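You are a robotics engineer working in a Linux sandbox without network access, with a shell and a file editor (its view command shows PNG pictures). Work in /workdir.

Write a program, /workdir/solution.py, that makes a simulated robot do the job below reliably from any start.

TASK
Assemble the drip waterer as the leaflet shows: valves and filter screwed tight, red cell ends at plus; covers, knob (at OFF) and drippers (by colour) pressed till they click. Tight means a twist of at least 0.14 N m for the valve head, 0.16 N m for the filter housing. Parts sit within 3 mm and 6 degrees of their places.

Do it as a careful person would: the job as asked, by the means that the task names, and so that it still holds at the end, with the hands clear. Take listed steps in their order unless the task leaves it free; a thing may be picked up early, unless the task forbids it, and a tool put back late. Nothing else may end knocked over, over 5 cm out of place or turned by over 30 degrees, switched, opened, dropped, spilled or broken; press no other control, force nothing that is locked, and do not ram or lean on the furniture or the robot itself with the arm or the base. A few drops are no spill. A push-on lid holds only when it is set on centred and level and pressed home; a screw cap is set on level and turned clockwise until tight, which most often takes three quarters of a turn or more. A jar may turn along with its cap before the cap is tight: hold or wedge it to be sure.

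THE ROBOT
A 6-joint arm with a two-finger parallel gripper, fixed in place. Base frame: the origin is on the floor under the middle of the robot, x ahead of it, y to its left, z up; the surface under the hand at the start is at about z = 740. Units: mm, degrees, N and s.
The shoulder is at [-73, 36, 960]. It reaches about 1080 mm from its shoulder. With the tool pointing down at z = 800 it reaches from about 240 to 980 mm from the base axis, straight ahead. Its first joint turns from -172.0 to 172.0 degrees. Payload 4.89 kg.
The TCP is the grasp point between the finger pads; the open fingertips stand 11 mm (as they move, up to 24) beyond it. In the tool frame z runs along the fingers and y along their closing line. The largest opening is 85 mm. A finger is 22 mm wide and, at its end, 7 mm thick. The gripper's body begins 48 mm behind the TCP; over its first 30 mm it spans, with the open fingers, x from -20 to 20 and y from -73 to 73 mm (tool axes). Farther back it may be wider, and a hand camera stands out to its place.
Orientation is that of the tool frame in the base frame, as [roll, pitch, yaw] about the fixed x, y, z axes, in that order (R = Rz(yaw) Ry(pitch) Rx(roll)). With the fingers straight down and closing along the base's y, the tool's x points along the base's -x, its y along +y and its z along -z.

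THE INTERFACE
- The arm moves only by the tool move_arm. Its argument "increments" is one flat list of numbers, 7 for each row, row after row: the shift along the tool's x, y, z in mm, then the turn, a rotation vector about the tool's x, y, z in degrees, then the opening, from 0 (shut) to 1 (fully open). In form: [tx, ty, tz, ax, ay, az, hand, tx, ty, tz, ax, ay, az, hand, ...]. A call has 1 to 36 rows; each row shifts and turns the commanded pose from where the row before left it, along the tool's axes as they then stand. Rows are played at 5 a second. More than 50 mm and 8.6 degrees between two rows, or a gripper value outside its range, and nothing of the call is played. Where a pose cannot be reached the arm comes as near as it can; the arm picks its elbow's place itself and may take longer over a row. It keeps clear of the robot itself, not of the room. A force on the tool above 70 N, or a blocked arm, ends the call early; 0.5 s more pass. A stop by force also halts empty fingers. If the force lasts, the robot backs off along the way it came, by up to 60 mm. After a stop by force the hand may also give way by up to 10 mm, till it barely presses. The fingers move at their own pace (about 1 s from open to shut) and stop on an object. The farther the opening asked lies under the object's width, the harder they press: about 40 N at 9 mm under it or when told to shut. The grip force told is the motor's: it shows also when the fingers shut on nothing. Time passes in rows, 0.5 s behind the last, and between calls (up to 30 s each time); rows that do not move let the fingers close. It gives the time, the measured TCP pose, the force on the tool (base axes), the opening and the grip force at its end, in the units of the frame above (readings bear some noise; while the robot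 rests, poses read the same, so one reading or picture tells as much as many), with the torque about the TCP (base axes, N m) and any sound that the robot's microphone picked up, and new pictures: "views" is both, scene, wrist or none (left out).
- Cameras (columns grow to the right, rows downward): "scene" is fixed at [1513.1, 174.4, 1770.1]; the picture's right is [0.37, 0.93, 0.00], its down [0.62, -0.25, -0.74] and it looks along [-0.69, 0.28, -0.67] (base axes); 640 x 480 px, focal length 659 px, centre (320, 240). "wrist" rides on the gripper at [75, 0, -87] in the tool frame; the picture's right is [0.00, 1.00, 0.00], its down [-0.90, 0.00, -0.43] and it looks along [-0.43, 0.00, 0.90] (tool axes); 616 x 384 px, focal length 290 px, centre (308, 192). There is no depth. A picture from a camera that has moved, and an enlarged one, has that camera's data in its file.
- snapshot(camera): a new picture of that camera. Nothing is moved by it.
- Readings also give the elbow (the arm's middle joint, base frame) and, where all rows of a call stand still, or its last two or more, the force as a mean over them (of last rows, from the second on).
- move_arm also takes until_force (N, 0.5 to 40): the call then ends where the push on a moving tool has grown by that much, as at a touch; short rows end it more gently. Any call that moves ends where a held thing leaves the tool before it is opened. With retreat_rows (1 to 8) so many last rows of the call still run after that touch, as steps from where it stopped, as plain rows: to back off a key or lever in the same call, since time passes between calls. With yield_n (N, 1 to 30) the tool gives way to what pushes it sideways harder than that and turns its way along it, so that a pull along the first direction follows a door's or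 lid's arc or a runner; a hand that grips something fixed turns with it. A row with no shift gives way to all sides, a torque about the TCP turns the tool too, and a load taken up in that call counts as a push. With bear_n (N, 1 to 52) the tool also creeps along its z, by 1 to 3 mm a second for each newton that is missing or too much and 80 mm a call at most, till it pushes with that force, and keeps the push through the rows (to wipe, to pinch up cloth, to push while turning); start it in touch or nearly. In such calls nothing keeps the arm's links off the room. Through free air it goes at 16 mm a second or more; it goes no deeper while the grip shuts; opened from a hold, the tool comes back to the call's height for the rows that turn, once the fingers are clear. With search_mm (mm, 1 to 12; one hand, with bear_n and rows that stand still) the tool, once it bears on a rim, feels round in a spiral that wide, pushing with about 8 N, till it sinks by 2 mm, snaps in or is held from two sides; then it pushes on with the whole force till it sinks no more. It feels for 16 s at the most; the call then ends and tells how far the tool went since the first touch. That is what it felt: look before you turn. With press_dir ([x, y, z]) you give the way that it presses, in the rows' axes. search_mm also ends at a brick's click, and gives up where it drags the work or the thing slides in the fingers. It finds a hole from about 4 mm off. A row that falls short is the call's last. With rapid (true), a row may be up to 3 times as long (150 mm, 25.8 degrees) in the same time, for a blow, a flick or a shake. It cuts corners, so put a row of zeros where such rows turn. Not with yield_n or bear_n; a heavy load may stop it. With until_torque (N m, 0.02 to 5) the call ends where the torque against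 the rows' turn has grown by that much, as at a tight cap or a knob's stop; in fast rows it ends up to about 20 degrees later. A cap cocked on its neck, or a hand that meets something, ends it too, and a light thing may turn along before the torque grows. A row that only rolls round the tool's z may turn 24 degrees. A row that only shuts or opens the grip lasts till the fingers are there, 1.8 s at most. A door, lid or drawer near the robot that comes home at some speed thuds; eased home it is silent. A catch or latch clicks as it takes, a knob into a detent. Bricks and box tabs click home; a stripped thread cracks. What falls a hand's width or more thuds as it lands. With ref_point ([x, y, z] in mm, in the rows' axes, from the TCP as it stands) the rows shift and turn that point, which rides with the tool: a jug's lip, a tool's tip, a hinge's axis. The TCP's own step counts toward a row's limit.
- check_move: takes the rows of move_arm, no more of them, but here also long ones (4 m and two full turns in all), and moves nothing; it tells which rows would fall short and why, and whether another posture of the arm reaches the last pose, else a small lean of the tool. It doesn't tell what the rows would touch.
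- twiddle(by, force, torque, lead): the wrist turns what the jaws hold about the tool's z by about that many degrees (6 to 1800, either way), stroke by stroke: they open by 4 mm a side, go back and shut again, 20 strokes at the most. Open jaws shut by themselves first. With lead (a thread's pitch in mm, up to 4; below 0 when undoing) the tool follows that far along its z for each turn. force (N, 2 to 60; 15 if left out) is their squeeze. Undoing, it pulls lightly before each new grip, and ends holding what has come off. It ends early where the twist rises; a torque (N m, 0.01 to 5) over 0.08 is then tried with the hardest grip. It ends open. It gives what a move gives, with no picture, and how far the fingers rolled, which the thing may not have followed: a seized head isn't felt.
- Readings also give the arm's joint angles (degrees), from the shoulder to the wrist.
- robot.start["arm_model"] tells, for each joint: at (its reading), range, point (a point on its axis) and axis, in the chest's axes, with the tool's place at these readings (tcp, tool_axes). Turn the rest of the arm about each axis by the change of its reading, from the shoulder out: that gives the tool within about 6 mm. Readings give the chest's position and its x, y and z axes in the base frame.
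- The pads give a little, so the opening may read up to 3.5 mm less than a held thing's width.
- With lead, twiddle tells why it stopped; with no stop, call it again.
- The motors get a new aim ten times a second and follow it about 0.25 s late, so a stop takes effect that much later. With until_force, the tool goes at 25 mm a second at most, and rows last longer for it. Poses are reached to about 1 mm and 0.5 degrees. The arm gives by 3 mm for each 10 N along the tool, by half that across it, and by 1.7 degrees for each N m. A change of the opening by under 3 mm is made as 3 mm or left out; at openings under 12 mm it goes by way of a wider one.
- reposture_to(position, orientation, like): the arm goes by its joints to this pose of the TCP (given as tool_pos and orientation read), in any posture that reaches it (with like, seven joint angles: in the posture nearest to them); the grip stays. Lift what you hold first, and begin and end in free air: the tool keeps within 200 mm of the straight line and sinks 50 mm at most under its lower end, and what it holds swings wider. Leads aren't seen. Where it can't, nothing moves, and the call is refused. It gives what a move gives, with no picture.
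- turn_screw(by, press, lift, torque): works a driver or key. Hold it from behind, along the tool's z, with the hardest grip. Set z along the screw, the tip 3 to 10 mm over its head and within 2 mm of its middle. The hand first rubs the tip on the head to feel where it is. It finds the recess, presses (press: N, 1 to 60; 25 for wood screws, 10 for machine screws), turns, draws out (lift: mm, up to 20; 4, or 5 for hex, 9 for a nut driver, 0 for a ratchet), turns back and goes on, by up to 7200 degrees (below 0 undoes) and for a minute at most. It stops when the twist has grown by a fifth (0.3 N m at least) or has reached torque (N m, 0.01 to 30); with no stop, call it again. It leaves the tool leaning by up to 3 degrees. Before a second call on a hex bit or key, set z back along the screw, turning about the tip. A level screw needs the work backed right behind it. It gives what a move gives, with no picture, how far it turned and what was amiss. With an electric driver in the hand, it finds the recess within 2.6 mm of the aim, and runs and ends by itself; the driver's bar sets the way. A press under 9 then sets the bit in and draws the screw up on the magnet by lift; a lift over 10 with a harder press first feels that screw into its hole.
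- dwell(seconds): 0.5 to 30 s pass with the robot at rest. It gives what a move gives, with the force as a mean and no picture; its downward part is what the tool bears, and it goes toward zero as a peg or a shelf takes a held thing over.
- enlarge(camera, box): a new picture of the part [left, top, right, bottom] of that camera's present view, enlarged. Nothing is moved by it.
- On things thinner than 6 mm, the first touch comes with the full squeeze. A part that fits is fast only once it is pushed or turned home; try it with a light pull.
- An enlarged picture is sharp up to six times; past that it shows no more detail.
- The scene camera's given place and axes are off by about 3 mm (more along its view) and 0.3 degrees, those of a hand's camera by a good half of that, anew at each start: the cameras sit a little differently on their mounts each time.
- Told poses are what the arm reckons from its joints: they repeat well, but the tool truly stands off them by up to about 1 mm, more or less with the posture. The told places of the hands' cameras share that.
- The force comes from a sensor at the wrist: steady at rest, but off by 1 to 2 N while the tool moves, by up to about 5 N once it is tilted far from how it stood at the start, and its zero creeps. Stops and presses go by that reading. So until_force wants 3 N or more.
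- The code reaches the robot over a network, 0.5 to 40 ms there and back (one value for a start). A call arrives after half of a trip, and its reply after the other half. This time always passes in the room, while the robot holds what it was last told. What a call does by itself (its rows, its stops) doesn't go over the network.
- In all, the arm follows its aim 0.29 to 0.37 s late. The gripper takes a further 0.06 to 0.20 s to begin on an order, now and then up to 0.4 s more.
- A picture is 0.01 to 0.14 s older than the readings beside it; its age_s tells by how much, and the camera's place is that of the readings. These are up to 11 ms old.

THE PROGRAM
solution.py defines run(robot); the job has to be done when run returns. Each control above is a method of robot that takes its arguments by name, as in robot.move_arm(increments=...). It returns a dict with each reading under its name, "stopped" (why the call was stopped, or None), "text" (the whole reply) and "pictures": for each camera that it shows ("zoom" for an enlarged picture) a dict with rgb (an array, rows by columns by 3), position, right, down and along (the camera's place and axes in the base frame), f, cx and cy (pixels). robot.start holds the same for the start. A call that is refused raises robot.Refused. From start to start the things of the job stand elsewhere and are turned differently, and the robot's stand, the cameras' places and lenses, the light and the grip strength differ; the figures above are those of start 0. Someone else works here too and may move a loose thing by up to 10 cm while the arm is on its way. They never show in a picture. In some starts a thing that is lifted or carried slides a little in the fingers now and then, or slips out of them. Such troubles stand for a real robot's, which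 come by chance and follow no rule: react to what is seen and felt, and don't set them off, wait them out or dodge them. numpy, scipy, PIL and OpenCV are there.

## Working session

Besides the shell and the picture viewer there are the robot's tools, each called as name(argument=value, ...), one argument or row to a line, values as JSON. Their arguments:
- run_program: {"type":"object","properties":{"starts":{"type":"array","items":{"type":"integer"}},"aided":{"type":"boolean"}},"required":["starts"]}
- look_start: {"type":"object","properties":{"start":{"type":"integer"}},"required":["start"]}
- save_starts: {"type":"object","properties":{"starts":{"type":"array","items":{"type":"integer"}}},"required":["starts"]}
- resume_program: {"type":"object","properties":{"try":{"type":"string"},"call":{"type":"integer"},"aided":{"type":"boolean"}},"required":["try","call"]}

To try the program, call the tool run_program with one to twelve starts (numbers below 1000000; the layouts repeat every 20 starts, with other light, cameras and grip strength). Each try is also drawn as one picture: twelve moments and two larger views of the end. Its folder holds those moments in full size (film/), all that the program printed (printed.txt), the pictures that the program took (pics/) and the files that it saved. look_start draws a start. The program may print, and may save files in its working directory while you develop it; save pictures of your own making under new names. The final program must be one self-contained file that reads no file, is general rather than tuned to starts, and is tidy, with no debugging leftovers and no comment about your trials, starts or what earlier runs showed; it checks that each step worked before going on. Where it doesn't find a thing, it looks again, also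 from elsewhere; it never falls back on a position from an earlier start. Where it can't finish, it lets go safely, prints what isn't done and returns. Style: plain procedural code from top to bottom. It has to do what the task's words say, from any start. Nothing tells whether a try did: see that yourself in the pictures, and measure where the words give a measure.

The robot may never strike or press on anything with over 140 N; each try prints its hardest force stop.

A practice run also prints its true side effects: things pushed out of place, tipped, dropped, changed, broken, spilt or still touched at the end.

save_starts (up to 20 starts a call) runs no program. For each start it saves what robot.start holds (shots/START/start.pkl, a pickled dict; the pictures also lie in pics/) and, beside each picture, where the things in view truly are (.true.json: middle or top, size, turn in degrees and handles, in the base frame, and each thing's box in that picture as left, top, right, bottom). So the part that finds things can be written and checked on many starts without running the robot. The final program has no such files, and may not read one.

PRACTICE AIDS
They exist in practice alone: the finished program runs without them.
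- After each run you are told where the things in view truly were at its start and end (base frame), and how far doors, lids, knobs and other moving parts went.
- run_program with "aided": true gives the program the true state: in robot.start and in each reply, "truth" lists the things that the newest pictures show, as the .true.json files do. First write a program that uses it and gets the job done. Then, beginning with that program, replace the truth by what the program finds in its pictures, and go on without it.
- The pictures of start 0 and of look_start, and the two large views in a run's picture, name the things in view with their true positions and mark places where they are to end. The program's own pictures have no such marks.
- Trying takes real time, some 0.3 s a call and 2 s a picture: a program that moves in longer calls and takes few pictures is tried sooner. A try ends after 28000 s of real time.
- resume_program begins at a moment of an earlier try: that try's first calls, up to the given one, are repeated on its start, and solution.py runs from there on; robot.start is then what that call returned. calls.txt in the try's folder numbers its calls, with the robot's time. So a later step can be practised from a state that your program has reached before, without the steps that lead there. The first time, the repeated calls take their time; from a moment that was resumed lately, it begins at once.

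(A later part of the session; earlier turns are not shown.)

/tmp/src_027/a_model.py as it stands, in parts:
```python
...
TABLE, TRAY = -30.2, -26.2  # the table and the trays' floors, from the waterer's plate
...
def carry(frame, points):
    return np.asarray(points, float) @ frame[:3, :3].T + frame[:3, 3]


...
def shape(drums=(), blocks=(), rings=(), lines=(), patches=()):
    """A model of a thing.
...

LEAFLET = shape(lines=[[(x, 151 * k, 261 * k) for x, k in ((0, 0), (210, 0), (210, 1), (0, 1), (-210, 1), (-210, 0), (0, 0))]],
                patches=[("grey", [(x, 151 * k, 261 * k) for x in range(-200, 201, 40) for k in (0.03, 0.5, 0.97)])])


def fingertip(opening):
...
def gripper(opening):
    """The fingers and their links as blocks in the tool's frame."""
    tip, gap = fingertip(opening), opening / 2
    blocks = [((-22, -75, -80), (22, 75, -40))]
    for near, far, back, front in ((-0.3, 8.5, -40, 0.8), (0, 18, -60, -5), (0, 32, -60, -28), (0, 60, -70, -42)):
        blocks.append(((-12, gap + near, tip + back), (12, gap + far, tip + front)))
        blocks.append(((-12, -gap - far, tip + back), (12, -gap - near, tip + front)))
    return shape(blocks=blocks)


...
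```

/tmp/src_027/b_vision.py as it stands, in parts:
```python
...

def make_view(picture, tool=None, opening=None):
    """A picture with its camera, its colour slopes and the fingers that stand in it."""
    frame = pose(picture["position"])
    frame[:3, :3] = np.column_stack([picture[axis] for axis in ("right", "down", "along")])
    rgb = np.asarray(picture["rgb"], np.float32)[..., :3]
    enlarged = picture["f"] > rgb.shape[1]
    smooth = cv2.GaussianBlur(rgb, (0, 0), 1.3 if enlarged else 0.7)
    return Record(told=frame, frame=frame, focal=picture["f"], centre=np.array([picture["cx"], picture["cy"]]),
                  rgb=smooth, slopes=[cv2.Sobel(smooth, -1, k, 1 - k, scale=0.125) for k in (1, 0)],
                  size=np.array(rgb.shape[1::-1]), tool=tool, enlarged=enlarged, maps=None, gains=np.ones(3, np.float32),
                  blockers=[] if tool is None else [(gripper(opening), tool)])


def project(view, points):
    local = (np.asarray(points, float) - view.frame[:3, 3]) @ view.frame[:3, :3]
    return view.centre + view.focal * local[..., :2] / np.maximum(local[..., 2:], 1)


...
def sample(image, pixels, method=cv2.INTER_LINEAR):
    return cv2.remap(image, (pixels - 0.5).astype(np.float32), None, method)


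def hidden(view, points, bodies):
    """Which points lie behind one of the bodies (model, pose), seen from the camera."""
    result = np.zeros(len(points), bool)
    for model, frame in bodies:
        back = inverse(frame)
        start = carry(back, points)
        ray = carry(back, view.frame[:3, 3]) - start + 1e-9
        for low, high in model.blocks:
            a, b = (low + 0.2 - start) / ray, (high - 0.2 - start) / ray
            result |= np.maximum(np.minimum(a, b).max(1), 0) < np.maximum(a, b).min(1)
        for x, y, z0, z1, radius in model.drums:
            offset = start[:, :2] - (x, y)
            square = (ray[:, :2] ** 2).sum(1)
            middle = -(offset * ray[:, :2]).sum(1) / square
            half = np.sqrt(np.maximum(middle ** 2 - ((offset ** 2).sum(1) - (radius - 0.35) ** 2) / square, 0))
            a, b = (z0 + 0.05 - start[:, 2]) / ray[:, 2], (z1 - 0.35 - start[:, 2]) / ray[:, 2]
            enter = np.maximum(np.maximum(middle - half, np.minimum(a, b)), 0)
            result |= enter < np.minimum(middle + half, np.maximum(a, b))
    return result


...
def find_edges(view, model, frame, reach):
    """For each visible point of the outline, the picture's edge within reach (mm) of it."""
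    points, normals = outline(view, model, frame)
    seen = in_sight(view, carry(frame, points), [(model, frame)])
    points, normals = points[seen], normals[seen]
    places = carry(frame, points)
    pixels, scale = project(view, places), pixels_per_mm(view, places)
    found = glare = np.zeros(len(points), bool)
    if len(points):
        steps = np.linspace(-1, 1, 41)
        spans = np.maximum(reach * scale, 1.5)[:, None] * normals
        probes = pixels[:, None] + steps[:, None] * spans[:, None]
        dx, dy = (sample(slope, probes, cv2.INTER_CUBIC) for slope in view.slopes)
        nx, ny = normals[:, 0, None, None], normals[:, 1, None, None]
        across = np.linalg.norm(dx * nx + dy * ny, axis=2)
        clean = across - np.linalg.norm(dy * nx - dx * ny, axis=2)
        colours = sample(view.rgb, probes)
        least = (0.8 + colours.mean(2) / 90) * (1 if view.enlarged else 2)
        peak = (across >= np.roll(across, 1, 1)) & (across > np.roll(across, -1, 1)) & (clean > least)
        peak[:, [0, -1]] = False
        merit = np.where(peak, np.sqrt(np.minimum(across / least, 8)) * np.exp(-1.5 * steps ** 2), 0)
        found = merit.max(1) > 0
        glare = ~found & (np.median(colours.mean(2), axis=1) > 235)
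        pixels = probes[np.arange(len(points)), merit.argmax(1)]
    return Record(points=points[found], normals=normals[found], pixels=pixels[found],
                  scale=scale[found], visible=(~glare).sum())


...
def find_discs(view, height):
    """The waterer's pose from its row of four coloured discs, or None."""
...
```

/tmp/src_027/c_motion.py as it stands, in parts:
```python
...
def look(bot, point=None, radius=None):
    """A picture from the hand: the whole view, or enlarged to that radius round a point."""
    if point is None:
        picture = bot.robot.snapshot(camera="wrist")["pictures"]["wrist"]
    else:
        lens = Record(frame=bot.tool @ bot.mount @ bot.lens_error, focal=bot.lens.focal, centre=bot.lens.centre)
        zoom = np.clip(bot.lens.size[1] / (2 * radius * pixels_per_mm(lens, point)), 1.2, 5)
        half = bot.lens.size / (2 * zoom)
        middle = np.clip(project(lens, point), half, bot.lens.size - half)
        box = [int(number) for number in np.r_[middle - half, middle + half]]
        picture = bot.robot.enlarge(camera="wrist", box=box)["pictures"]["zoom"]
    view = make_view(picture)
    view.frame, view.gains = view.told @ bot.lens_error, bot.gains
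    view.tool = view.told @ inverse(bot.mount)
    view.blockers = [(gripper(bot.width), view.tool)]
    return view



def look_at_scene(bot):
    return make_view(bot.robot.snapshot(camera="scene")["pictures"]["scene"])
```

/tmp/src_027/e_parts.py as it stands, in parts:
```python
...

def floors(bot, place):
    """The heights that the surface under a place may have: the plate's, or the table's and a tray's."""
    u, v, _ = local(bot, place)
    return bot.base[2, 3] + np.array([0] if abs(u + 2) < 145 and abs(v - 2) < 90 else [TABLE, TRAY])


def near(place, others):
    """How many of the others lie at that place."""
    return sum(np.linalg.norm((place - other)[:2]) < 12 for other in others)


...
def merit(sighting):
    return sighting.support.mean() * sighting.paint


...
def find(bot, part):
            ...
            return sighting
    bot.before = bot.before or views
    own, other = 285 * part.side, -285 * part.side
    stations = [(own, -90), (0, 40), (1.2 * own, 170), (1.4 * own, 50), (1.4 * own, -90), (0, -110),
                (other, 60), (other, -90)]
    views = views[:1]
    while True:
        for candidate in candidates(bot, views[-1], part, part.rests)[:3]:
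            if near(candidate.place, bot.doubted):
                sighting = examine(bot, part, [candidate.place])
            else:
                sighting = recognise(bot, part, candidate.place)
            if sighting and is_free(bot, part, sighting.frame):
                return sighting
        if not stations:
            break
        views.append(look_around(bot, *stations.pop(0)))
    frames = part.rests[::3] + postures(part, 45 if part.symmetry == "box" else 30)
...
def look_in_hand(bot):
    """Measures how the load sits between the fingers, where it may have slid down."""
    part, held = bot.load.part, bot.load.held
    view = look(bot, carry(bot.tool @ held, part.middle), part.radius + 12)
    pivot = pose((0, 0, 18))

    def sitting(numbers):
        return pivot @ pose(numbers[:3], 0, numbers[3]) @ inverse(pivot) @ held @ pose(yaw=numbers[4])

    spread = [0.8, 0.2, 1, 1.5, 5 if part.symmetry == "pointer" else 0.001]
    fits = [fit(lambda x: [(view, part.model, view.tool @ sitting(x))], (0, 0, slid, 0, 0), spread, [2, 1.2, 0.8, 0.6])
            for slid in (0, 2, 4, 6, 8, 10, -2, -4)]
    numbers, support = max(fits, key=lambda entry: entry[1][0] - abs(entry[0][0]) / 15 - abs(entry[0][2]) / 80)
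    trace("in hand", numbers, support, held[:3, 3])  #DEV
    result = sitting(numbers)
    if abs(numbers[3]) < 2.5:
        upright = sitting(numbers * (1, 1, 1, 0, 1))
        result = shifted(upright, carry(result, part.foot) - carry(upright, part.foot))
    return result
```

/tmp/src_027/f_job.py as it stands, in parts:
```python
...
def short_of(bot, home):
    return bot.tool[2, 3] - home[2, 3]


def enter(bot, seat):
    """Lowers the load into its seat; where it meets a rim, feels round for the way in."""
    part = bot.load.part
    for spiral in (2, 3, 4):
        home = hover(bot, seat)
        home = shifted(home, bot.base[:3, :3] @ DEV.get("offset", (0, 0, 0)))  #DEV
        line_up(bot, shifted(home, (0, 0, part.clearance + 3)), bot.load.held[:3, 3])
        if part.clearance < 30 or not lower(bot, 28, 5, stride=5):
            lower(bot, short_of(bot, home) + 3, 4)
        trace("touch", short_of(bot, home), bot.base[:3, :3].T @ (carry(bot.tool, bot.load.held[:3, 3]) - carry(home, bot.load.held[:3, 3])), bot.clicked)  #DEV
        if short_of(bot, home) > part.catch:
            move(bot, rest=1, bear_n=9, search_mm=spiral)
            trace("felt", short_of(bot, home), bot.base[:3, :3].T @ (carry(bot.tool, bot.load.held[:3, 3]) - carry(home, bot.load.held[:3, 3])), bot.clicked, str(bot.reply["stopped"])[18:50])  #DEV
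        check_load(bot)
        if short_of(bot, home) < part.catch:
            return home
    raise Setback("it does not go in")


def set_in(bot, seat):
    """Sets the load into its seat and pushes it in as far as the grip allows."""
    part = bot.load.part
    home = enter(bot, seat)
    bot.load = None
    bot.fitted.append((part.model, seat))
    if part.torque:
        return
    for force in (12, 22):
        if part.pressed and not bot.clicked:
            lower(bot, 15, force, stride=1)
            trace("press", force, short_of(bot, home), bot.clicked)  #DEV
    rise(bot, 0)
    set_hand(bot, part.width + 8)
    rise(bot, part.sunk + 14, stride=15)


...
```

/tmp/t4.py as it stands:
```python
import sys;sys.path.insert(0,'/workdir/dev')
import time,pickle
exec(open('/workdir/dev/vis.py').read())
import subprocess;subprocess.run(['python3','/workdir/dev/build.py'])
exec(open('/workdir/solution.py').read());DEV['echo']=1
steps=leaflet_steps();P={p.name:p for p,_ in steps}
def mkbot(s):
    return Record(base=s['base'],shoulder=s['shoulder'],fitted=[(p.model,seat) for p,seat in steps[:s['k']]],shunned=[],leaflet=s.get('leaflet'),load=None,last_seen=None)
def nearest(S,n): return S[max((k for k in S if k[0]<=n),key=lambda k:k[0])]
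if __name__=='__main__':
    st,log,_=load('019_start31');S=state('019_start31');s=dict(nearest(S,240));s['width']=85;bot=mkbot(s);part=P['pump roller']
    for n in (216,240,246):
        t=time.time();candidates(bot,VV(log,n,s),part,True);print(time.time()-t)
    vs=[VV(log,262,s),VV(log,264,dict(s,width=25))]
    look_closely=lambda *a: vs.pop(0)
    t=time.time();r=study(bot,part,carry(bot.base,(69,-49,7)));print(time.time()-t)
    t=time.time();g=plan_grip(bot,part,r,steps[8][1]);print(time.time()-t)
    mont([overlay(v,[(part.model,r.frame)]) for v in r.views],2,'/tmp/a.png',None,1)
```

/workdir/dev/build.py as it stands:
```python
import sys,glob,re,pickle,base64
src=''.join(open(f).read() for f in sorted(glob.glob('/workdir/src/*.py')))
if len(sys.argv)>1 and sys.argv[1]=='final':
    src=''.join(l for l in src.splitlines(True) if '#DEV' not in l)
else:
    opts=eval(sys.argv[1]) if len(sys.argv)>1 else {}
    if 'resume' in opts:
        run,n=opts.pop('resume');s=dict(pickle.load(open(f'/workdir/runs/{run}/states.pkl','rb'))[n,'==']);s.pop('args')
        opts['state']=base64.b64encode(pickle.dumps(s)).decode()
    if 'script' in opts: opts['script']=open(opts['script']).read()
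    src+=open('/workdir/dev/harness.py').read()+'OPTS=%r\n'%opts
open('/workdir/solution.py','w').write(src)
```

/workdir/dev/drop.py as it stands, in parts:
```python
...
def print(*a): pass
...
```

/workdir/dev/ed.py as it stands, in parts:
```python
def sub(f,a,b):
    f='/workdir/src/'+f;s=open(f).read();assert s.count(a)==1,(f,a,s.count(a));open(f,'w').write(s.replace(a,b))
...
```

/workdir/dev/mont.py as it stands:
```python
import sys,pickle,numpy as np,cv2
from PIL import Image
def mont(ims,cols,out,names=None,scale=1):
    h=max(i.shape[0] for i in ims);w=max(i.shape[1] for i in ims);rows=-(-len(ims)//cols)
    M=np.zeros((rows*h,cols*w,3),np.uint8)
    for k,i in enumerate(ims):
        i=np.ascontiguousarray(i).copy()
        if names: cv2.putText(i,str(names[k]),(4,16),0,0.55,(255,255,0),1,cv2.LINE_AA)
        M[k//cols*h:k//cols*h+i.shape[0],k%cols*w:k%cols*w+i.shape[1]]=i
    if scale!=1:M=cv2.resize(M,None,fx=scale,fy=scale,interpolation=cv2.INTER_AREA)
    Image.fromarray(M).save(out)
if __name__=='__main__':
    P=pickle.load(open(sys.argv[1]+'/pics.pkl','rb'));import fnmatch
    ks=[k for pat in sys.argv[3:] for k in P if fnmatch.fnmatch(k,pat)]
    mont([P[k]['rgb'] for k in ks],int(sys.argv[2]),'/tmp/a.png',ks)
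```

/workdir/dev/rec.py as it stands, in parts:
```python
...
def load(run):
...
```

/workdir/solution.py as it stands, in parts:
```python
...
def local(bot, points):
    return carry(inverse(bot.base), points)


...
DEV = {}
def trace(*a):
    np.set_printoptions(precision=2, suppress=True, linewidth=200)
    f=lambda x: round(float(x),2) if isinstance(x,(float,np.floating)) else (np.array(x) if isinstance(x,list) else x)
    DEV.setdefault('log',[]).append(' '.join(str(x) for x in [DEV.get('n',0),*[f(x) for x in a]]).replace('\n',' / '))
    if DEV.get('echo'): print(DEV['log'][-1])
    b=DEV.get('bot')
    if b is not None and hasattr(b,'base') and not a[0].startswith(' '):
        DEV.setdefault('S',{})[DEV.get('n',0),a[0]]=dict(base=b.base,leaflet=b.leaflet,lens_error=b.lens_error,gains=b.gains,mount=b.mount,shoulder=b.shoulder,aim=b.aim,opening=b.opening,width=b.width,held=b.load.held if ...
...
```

View /tmp/a.png

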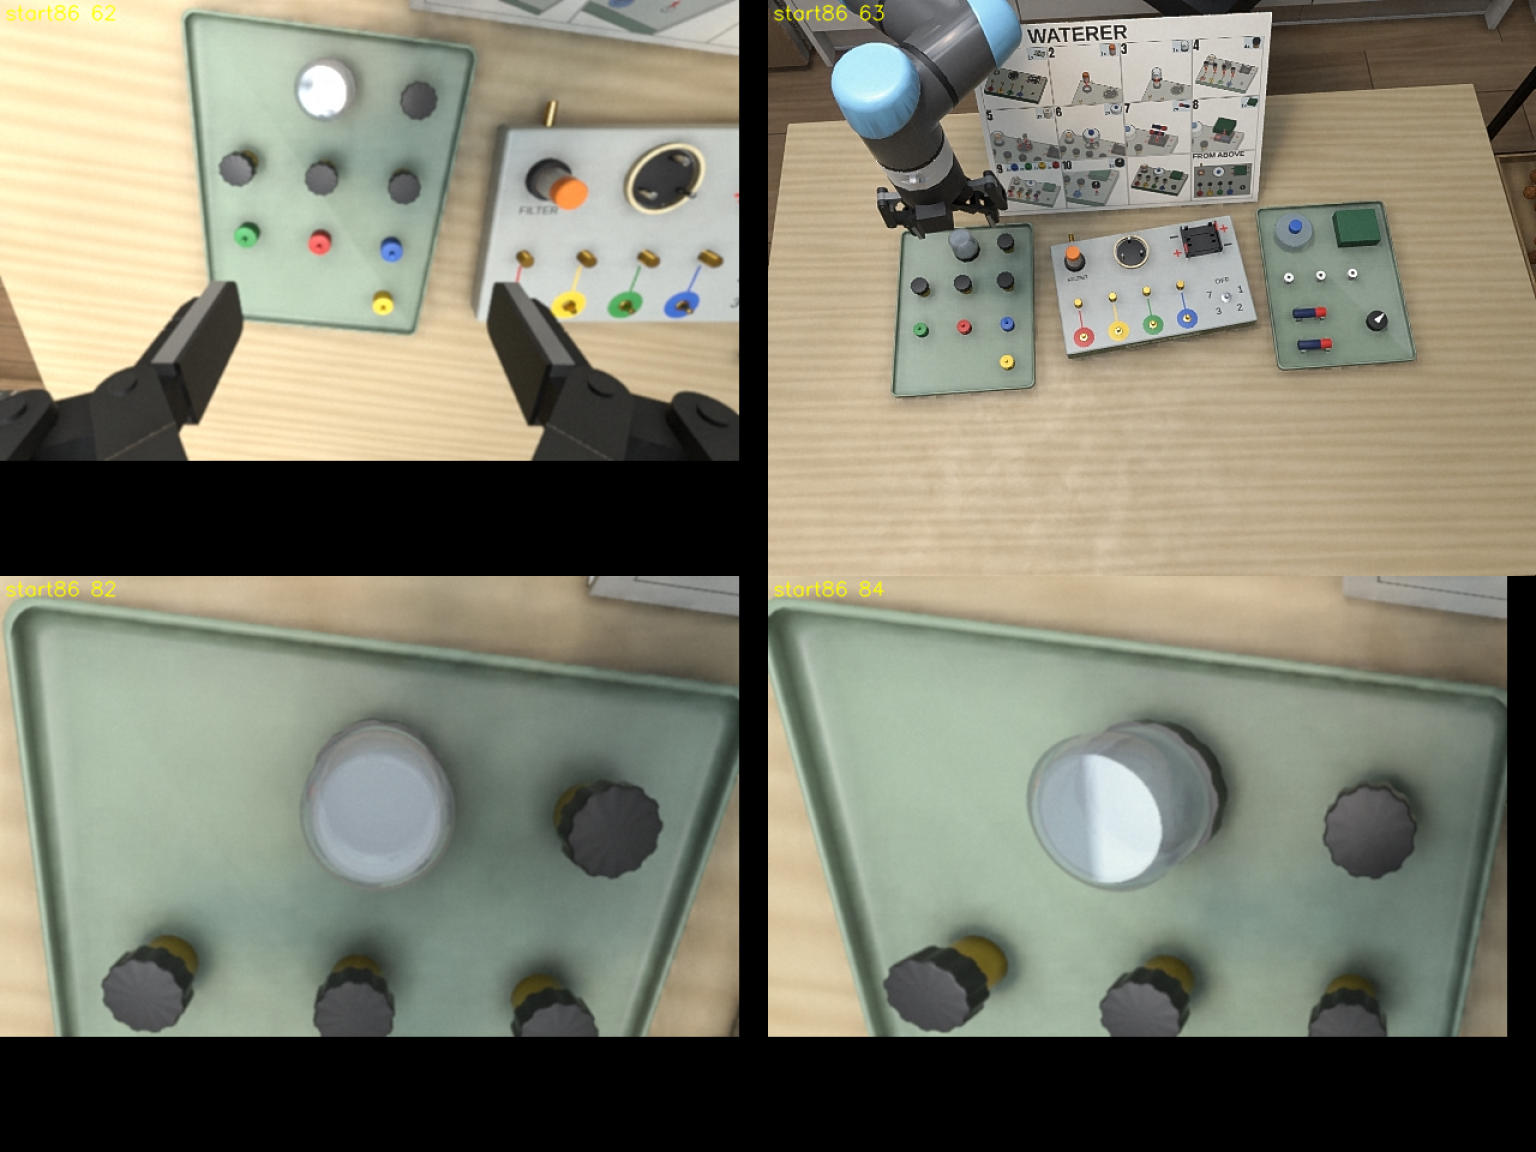

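```bash
cd /workdir && python3 - <<'EOF'
import sys;sys.path.insert(0,'/workdir/dev')
from ed import *
sub('e_parts.py','''def floors(bot, place):
    """The heights that the surface under a place may have: the plate's, or the table's and a tray's."""
    u, v, _ = local(bot, place)
    return bot.base[2, 3] + np.array([0] if abs(u + 2) < 145 and abs(v - 2) < 90 else [TABLE, TRAY])
''','''def on_plate(bot, place):
    u, v, _ = local(bot, place)
    return abs(u + 2) < 145 and abs(v - 2) < 90


def floors(bot, place):
    """The heights that the surface under a place may have: the plate's, or the table's and a tray's."""
    return bot.base[2, 3] + np.array([0] if on_plate(bot, place) else [TABLE, TRAY])
''')
sub('e_parts.py','''            if near(candidate.place, bot.doubted):
''','''            if near(candidate.place, bot.doubted) or on_plate(bot, candidate.place):
''')
sub('a_model.py','''LEAFLET = shape(lines=[[(x, 151 * k, 261 * k) for x, k in ((0, 0), (210, 0), (210, 1), (0, 1), (-210, 1), (-210, 0), (0, 0))]],
                patches=[("grey", [(x, 151 * k, 261 * k) for x in range(-200, 201, 40) for k in (0.03, 0.5, 0.97)])])
''','''LEAFLET = shape(
    lines=[[(210 * a, 151 * b, 261 * b) for a, b in ((0, 0), (1, 0), (1, 1), (0, 1), (-1, 1), (-1, 0), (0, 0))]],
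    patches=[("grey", [(x, 151 * b, 261 * b) for x in range(-200, 201, 40) for b in (0.03, 0.5, 0.97)])])
''')
sub('c_motion.py','''    return view



def look_at_scene''','''    return view


def look_at_scene''')
EOF
python3 dev/build.py final; awk 'length>120{print FILENAME": "FNR": "length}' solution.py; wc -l solution.py; grep -n "DEV\|trace\|truth\|open(" solution.py
cat > /tmp/unused.py <<'EOF'
import ast,re,collections
src=open('/workdir/solution.py').read();t=ast.parse(src)
loads=collections.Counter(n.id for n in ast.walk(t) if isinstance(n,ast.Name) and isinstance(n.ctx,ast.Load))
for n in t.body:
    names=[n.name] if isinstance(n,(ast.FunctionDef,ast.ClassDef)) else [x.id for x in ast.walk(n) if isinstance(x,ast.Name) and isinstance(x.ctx,ast.Store)] if isinstance(n,ast.Assign) else [(a.asname or a.name) for a in n.names] if isinstance(n,(ast.Import,ast.ImportFrom)) else []
    for x in names:
        if not loads[x]: print('unused top',x)
    if isinstance(n,ast.FunctionDef):
        L={x.id for x in ast.walk(n) if isinstance(x,ast.Name) and isinstance(x.ctx,ast.Load)}
        S={x.id for x in ast.walk(n) if isinstance(x,ast.Name) and isinstance(x.ctx,ast.Store)}|{a.arg for x in ast.walk(n) if isinstance(x,ast.arguments) for a in x.args}
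        if S-L-{'_'}: print(n.name,S-L-{'_'})
attrs=collections.Counter(n.attr for n in ast.walk(t) if isinstance(n,ast.Attribute) and isinstance(n.ctx,ast.Load))
kw={k.arg for n in ast.walk(t) if isinstance(n,ast.Call) and getattr(n.func,'id','')=='Record' for k in n.keywords}|{n.attr for n in ast.walk(t) if isinstance(n,ast.Attribute) and isinstance(n.ctx,ast.Store)}
print('unused fields',[k for k in kw if not attrs[k]])
import builtins
tops={n.name for n in t.body if isinstance(n,(ast.FunctionDef,ast.ClassDef))}|{x.id for n in t.body if isinstance(n,ast.Assign) for x in ast.walk(n) if isinstance(x,ast.Name) and isinstance(x.ctx,ast.Store)}|{(a.asname or a.name) for n in t.body if isinstance(n,(ast.Import,ast.ImportFrom)) for a in n.names}
for n in t.body:
    if isinstance(n,ast.FunctionDef):
        L={x.id for x in ast.walk(n) if isinstance(x,ast.Name) and isinstance(x.ctx,ast.Load)}
        S={x.id for x in ast.walk(n) if isinstance(x,ast.Name) and isinstance(x.ctx,ast.Store)}|{a.arg for x in ast.walk(n) if isinstance(x,ast.arguments) for a in x.args+([x.vararg] if x.vararg else [])+([x.kwarg] if x.kwarg else [])+x.kwonlyargs}|{x.name for x in ast.walk(n) if isinstance(x,(ast.FunctionDef,ast.ExceptHandler))}
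        u=L-S-tops-set(dir(builtins))
        if u: print('undefined',n.name,u)
        sh=(S-{n.name})&tops
        if sh: print('shadows',n.name,sh)
EOF
python3 /tmp/unused.py; grep -n -B3 -A2 "^# -----" solution.py
```

```text
solution.py: 192: 121
1376 solution.py
look_in_hand {'support'}
set_in {'home'}
unused top run
unused fields []
shadows circle {'y', 'z', 'x'}
shadows shape {'z', 'x', 'y', 'b', 'colour'}
shadows turned {'z', 'colour'}
shadows rectangle {'z', 'a', 'x', 'b', 'y'}
shadows gripper {'near'}
shadows underside {'y', 'side', 'x'}
shadows project {'local'}
shadows hidden {'a', 'x', 'enter', 'y', 'b'}
shadows outline {'y', 'side', 'x'}
shadows find_edges {'merit'}
shadows coarse_maps {'b', 'a'}
shadows paint_match {'colour'}
shadows search {'y', 'x'}
shadows find_discs {'colour'}
shadows forearm {'side'}
shadows spot_base {'side'}
shadows match_base {'x'}
shadows find_base {'u', 'v'}
shadows white_balance {'u', 'v'}
shadows find_leaflet {'u', 'x'}
shadows track_base {'x'}
shadows on_plate {'u', 'v'}
shadows is_free {'u', 'v'}
shadows ground {'y', 'x'}
shadows credibility {'z', 'u', 'v'}
shadows settle {'x'}
shadows look_around {'u', 'v'}
shadows candidates {'y', 'x'}
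shadows look_closely {'u', 'v'}
shadows study {'u'}
shadows clutter {'y', 'side', 'x'}
shadows righting {'y', 'z', 'x'}
shadows look_in_hand {'x'}
shadows is_seated {'x'}
shadows kind {'side'}
shadows leaflet_steps {'u', 'colour', 'v'}
21-SPARE = (95, -5, 0)     # a bare place on the plate, where a part can be set down and taken anew
22-LEANS = (-50, 25)       # how far the hand may lean away from its camera, and toward it
23-
24:# ---------------------------------------------------------------- geometry
25-
26-
--
64-    return np.clip((value - start) / (end - start), 0, 1)
65-
66-
67:# ------------------------------------------------------------------ shapes
68-
69-
--
177-    camera = [(x, y, -66) for x in (60, 80, 100) for y in (-40, -20, 0, 20, 40)]
178-    return np.vstack([fingers, camera, circle(0, 0, -85, 42, 12), circle(0, 0, -190, 60, 12)])
179-
180:# ------------------------------------------------------------------ vision
181-
182-
--
415-    return result
416-
417-
418:# ------------------------------------------------------------------ motion
419-
420-
--
604-def look_at_scene(bot):
605-    return make_view(bot.robot.snapshot(camera="scene")["pictures"]["scene"])
606-
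607:# ------------------------------------------------------------- the waterer
608-
609-
--
740-    return True
741-
742-
743:# --------------------------------------------------------- finding a part
744-
745-
--
976-    return sighting
977-
978-
979:# ---------------------------------------------------------- taking a part
980-
981-
--
1152-        result = shifted(upright, carry(result, part.foot) - carry(upright, part.foot))
1153-    return result
1154-
1155:# --------------------------------------------------------- fitting a part
1156-
1157-
```

```bash
cd /workdir && cat > /tmp/lay.py <<'EOF'
exec(open('/tmp/t6.py').read().split("def cases")[0])
ims=[];ns=[];seen=set()
for d in sorted(glob.glob('/workdir/shots/*')):
    k=int(d.split('/')[-1])%20
    if k in seen: continue
    st=pickle.load(open(d+'/start.pkl','rb'));v=make_view(st['pictures']['scene']);b=find_discs(v,770.2)
    U,V=np.meshgrid(np.arange(-150,150,0.8),np.arange(100,-95,-0.8))
    P=carry(b,np.dstack([U,V,0*U]));px=project(v,P)
    im=sample(np.asarray(st['pictures']['scene']['rgb'],np.float32)[...,:3],px,cv2.INTER_CUBIC).clip(0,255).astype(np.uint8)
    seen.add(k);ims.append(im);ns.append(str(k))
mont(ims,4,'/tmp/a.png',ns,1)
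EOF
python3 /tmp/lay.py
```

```text
(no output)
```

View /tmp/a.png

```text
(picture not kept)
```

```bash
cd /workdir && grep -n "on_plate" src/*.py && grep -n "white_balance" src/*.py && python3 - <<'EOF'
import sys;sys.path.insert(0,'/workdir/dev')
from ed import *
sub('b_vision.py','''                  size=np.array(rgb.shape[1::-1]), tool=tool, enlarged=enlarged, maps=None, gains=np.ones(3, np.float32),
                  blockers=[] if tool is None else [(gripper(opening), tool)])
''','''                  size=np.array(rgb.shape[1::-1]), enlarged=enlarged, gains=np.ones(3, np.float32),
                  maps=None, tool=None, blockers=[])
''')
sub('b_vision.py','''def make_view(picture, tool=None, opening=None):
    """A picture with its camera, its colour slopes and the fingers that stand in it."""''','''def make_view(picture):
    """A picture with its camera and its colour slopes; blockers are the bodies known to hide things in it."""''')
sub('a_model.py','''    for near, far, back, front in ((-0.3, 8.5, -40, 0.8), (0, 18, -60, -5), (0, 32, -60, -28), (0, 60, -70, -42)):
        blocks.append(((-12, gap + near, tip + back), (12, gap + far, tip + front)))
        blocks.append(((-12, -gap - far, tip + back), (12, -gap - near, tip + front)))
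''','''    for inner, outer, back, front in ((-0.3, 8.5, -40, 0.8), (0, 18, -60, -5), (0, 32, -60, -28), (0, 60, -70, -42)):
        blocks.append(((-12, gap + inner, tip + back), (12, gap + outer, tip + front)))
        blocks.append(((-12, -gap - outer, tip + back), (12, -gap - inner, tip + front)))
''')
sub('b_vision.py','''    local = (np.asarray(points, float) - view.frame[:3, 3]) @ view.frame[:3, :3]
    return view.centre + view.focal * local[..., :2] / np.maximum(local[..., 2:], 1)
''','''    rays = (np.asarray(points, float) - view.frame[:3, 3]) @ view.frame[:3, :3]
    return view.centre + view.focal * rays[..., :2] / np.maximum(rays[..., 2:], 1)
''')
sub('b_vision.py','''            enter = np.maximum(np.maximum(middle - half, np.minimum(a, b)), 0)
            result |= enter < np.minimum''','''            entry = np.maximum(np.maximum(middle - half, np.minimum(a, b)), 0)
            result |= entry < np.minimum''')
sub('b_vision.py','''        merit = np.where(peak, np.sqrt(np.minimum(across / least, 8)) * np.exp(-1.5 * steps ** 2), 0)
        found = merit.max(1) > 0
''','''        score = np.where(peak, np.sqrt(np.minimum(across / least, 8)) * np.exp(-1.5 * steps ** 2), 0)
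        found = score.max(1) > 0
''')
sub('b_vision.py','merit.argmax(1)]','score.argmax(1)]')
sub('e_parts.py','''    numbers, support = max(fits, key=lambda entry: entry[1][0] - abs(entry[0][0]) / 15 - abs(entry[0][2]) / 80)
    trace("in hand", numbers, support, held[:3, 3])  #DEV
''','''    numbers, _ = max(fits, key=lambda entry: entry[1][0] - abs(entry[0][0]) / 15 - abs(entry[0][2]) / 80)
    trace("in hand", numbers, _, held[:3, 3])  #DEV
''')
sub('f_job.py','''    home = enter(bot, seat)
    bot.load = None
''','''    enter(bot, seat)
    bot.load = None
''')
sub('f_job.py','''            trace("press", force, short_of(bot, home), bot.clicked)  #DEV
''','''            trace("press", force, bot.tool[2, 3], bot.clicked)  #DEV
''')
sub('f_job.py','''        if short_of(bot, home) < part.catch:
            return home
''','''        if short_of(bot, home) < part.catch:
            return
''')
for f in ('b_vision.py','d_base.py','f_job.py'):
    p='/workdir/src/'+f;s=open(p).read();open(p,'w').write('\n\n'+s.lstrip('\n'))
sub('a_model.py','''toward it

# ------''','''toward it


# ------''')
EOF
grep -n "make_view(" src/*.py dev/*.py | grep -v "^src" | head; python3 dev/build.py final; awk 'length>120{print FILENAME": "FNR": "length}' solution.py; python3 /tmp/unused.py | grep -v shadows; grep -n "DEV\|trace\|truth\|open(" solution.py; python3 -c "import solution"; grep -n "#" solution.py
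```

```text
src/e_parts.py:6:def on_plate(bot, place):
src/e_parts.py:13:    return bot.base[2, 3] + np.array([0] if on_plate(bot, place) else [TABLE, TRAY])
src/e_parts.py:225:            if near(candidate.place, bot.doubted) or on_plate(bot, candidate.place):
src/d_base.py:67:def white_balance(bot, view):
src/d_base.py:78:    bot.gains = white_balance(bot, views[0])
src/d_base.py:109:        view.gains = white_balance(bot, view)
dev/t_spot.py:12:        g=find_discs(make_view(p),770.2)
dev/vis.py:9:    v=make_view(c,T,w);v.raw=c['rgb']
dev/vis.py:36:    p=pic(log,n);v=make_view(p);v.raw=p['rgb'];v.frame=v.told@s['lens_error'];v.gains=s['gains'];v.tool=v.told@inverse(s['mount']);v.blockers=[(gripper(s['width']),v.tool)]
unused top run
unused fields []
15:TABLE_HEIGHT = 740      # roughly, in the robot's frame
16:LEAFLET_ROOM = 320      # a TCP this high over the table clears the leaflet
17:TABLE, TRAY = -30.2, -26.2  # the table and the trays' floors, from the waterer's plate
18:REACH = 880             # farther from the first joint, an upright hand pulls the elbow down onto the leaflet
19:WRIST_ROOM = 66         # the middle of the wrist and the forearm has to stay this far from the leaflet
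20:HEADROOM = 60           # whatever travels this high over the plate clears all parts
21:SPARE = (95, -5, 0)     # a bare place on the plate, where a part can be set down and taken anew
22:LEANS = (-50, 25)       # how far the hand may lean away from its camera, and toward it
25:# ---------------------------------------------------------------- geometry
68:# ------------------------------------------------------------------ shapes
182:# ------------------------------------------------------------------ vision
336:    # Where the picture is overexposed, orange and yellow fade toward a pale yellow.
420:# ------------------------------------------------------------------ motion
513:    # The arm settles up to half a millimetre and a third of a degree off its aim; the rest is drift.
610:# ------------------------------------------------------------- the waterer
746:# --------------------------------------------------------- finding a part
982:# ---------------------------------------------------------- taking a part
1159:# --------------------------------------------------------- fitting a part
```

```bash
cd /workdir && sed -n 7,11p dev/vis.py; sed -i 's/v=make_view(c,T,w);/v=make_view(c);v.tool=T;v.blockers=[] if T is None else [(gripper(w),T)];/' dev/vis.py; python3 dev/build.py final; cp solution.py /tmp/final_028.py; cp -r src /tmp/src_028; md5sum solution.py
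```

```text
    T=None
    if 'tp' in c: T=pose(c['tp']);T[:3,:3]=c['tR']
    v=make_view(c,T,w);v.raw=c['rgb']
    if fix is not None: v.frame=v.told@fix
    return v
d379c9e6483ca2c90ab3a4d834ac3d0b  solution.py
```

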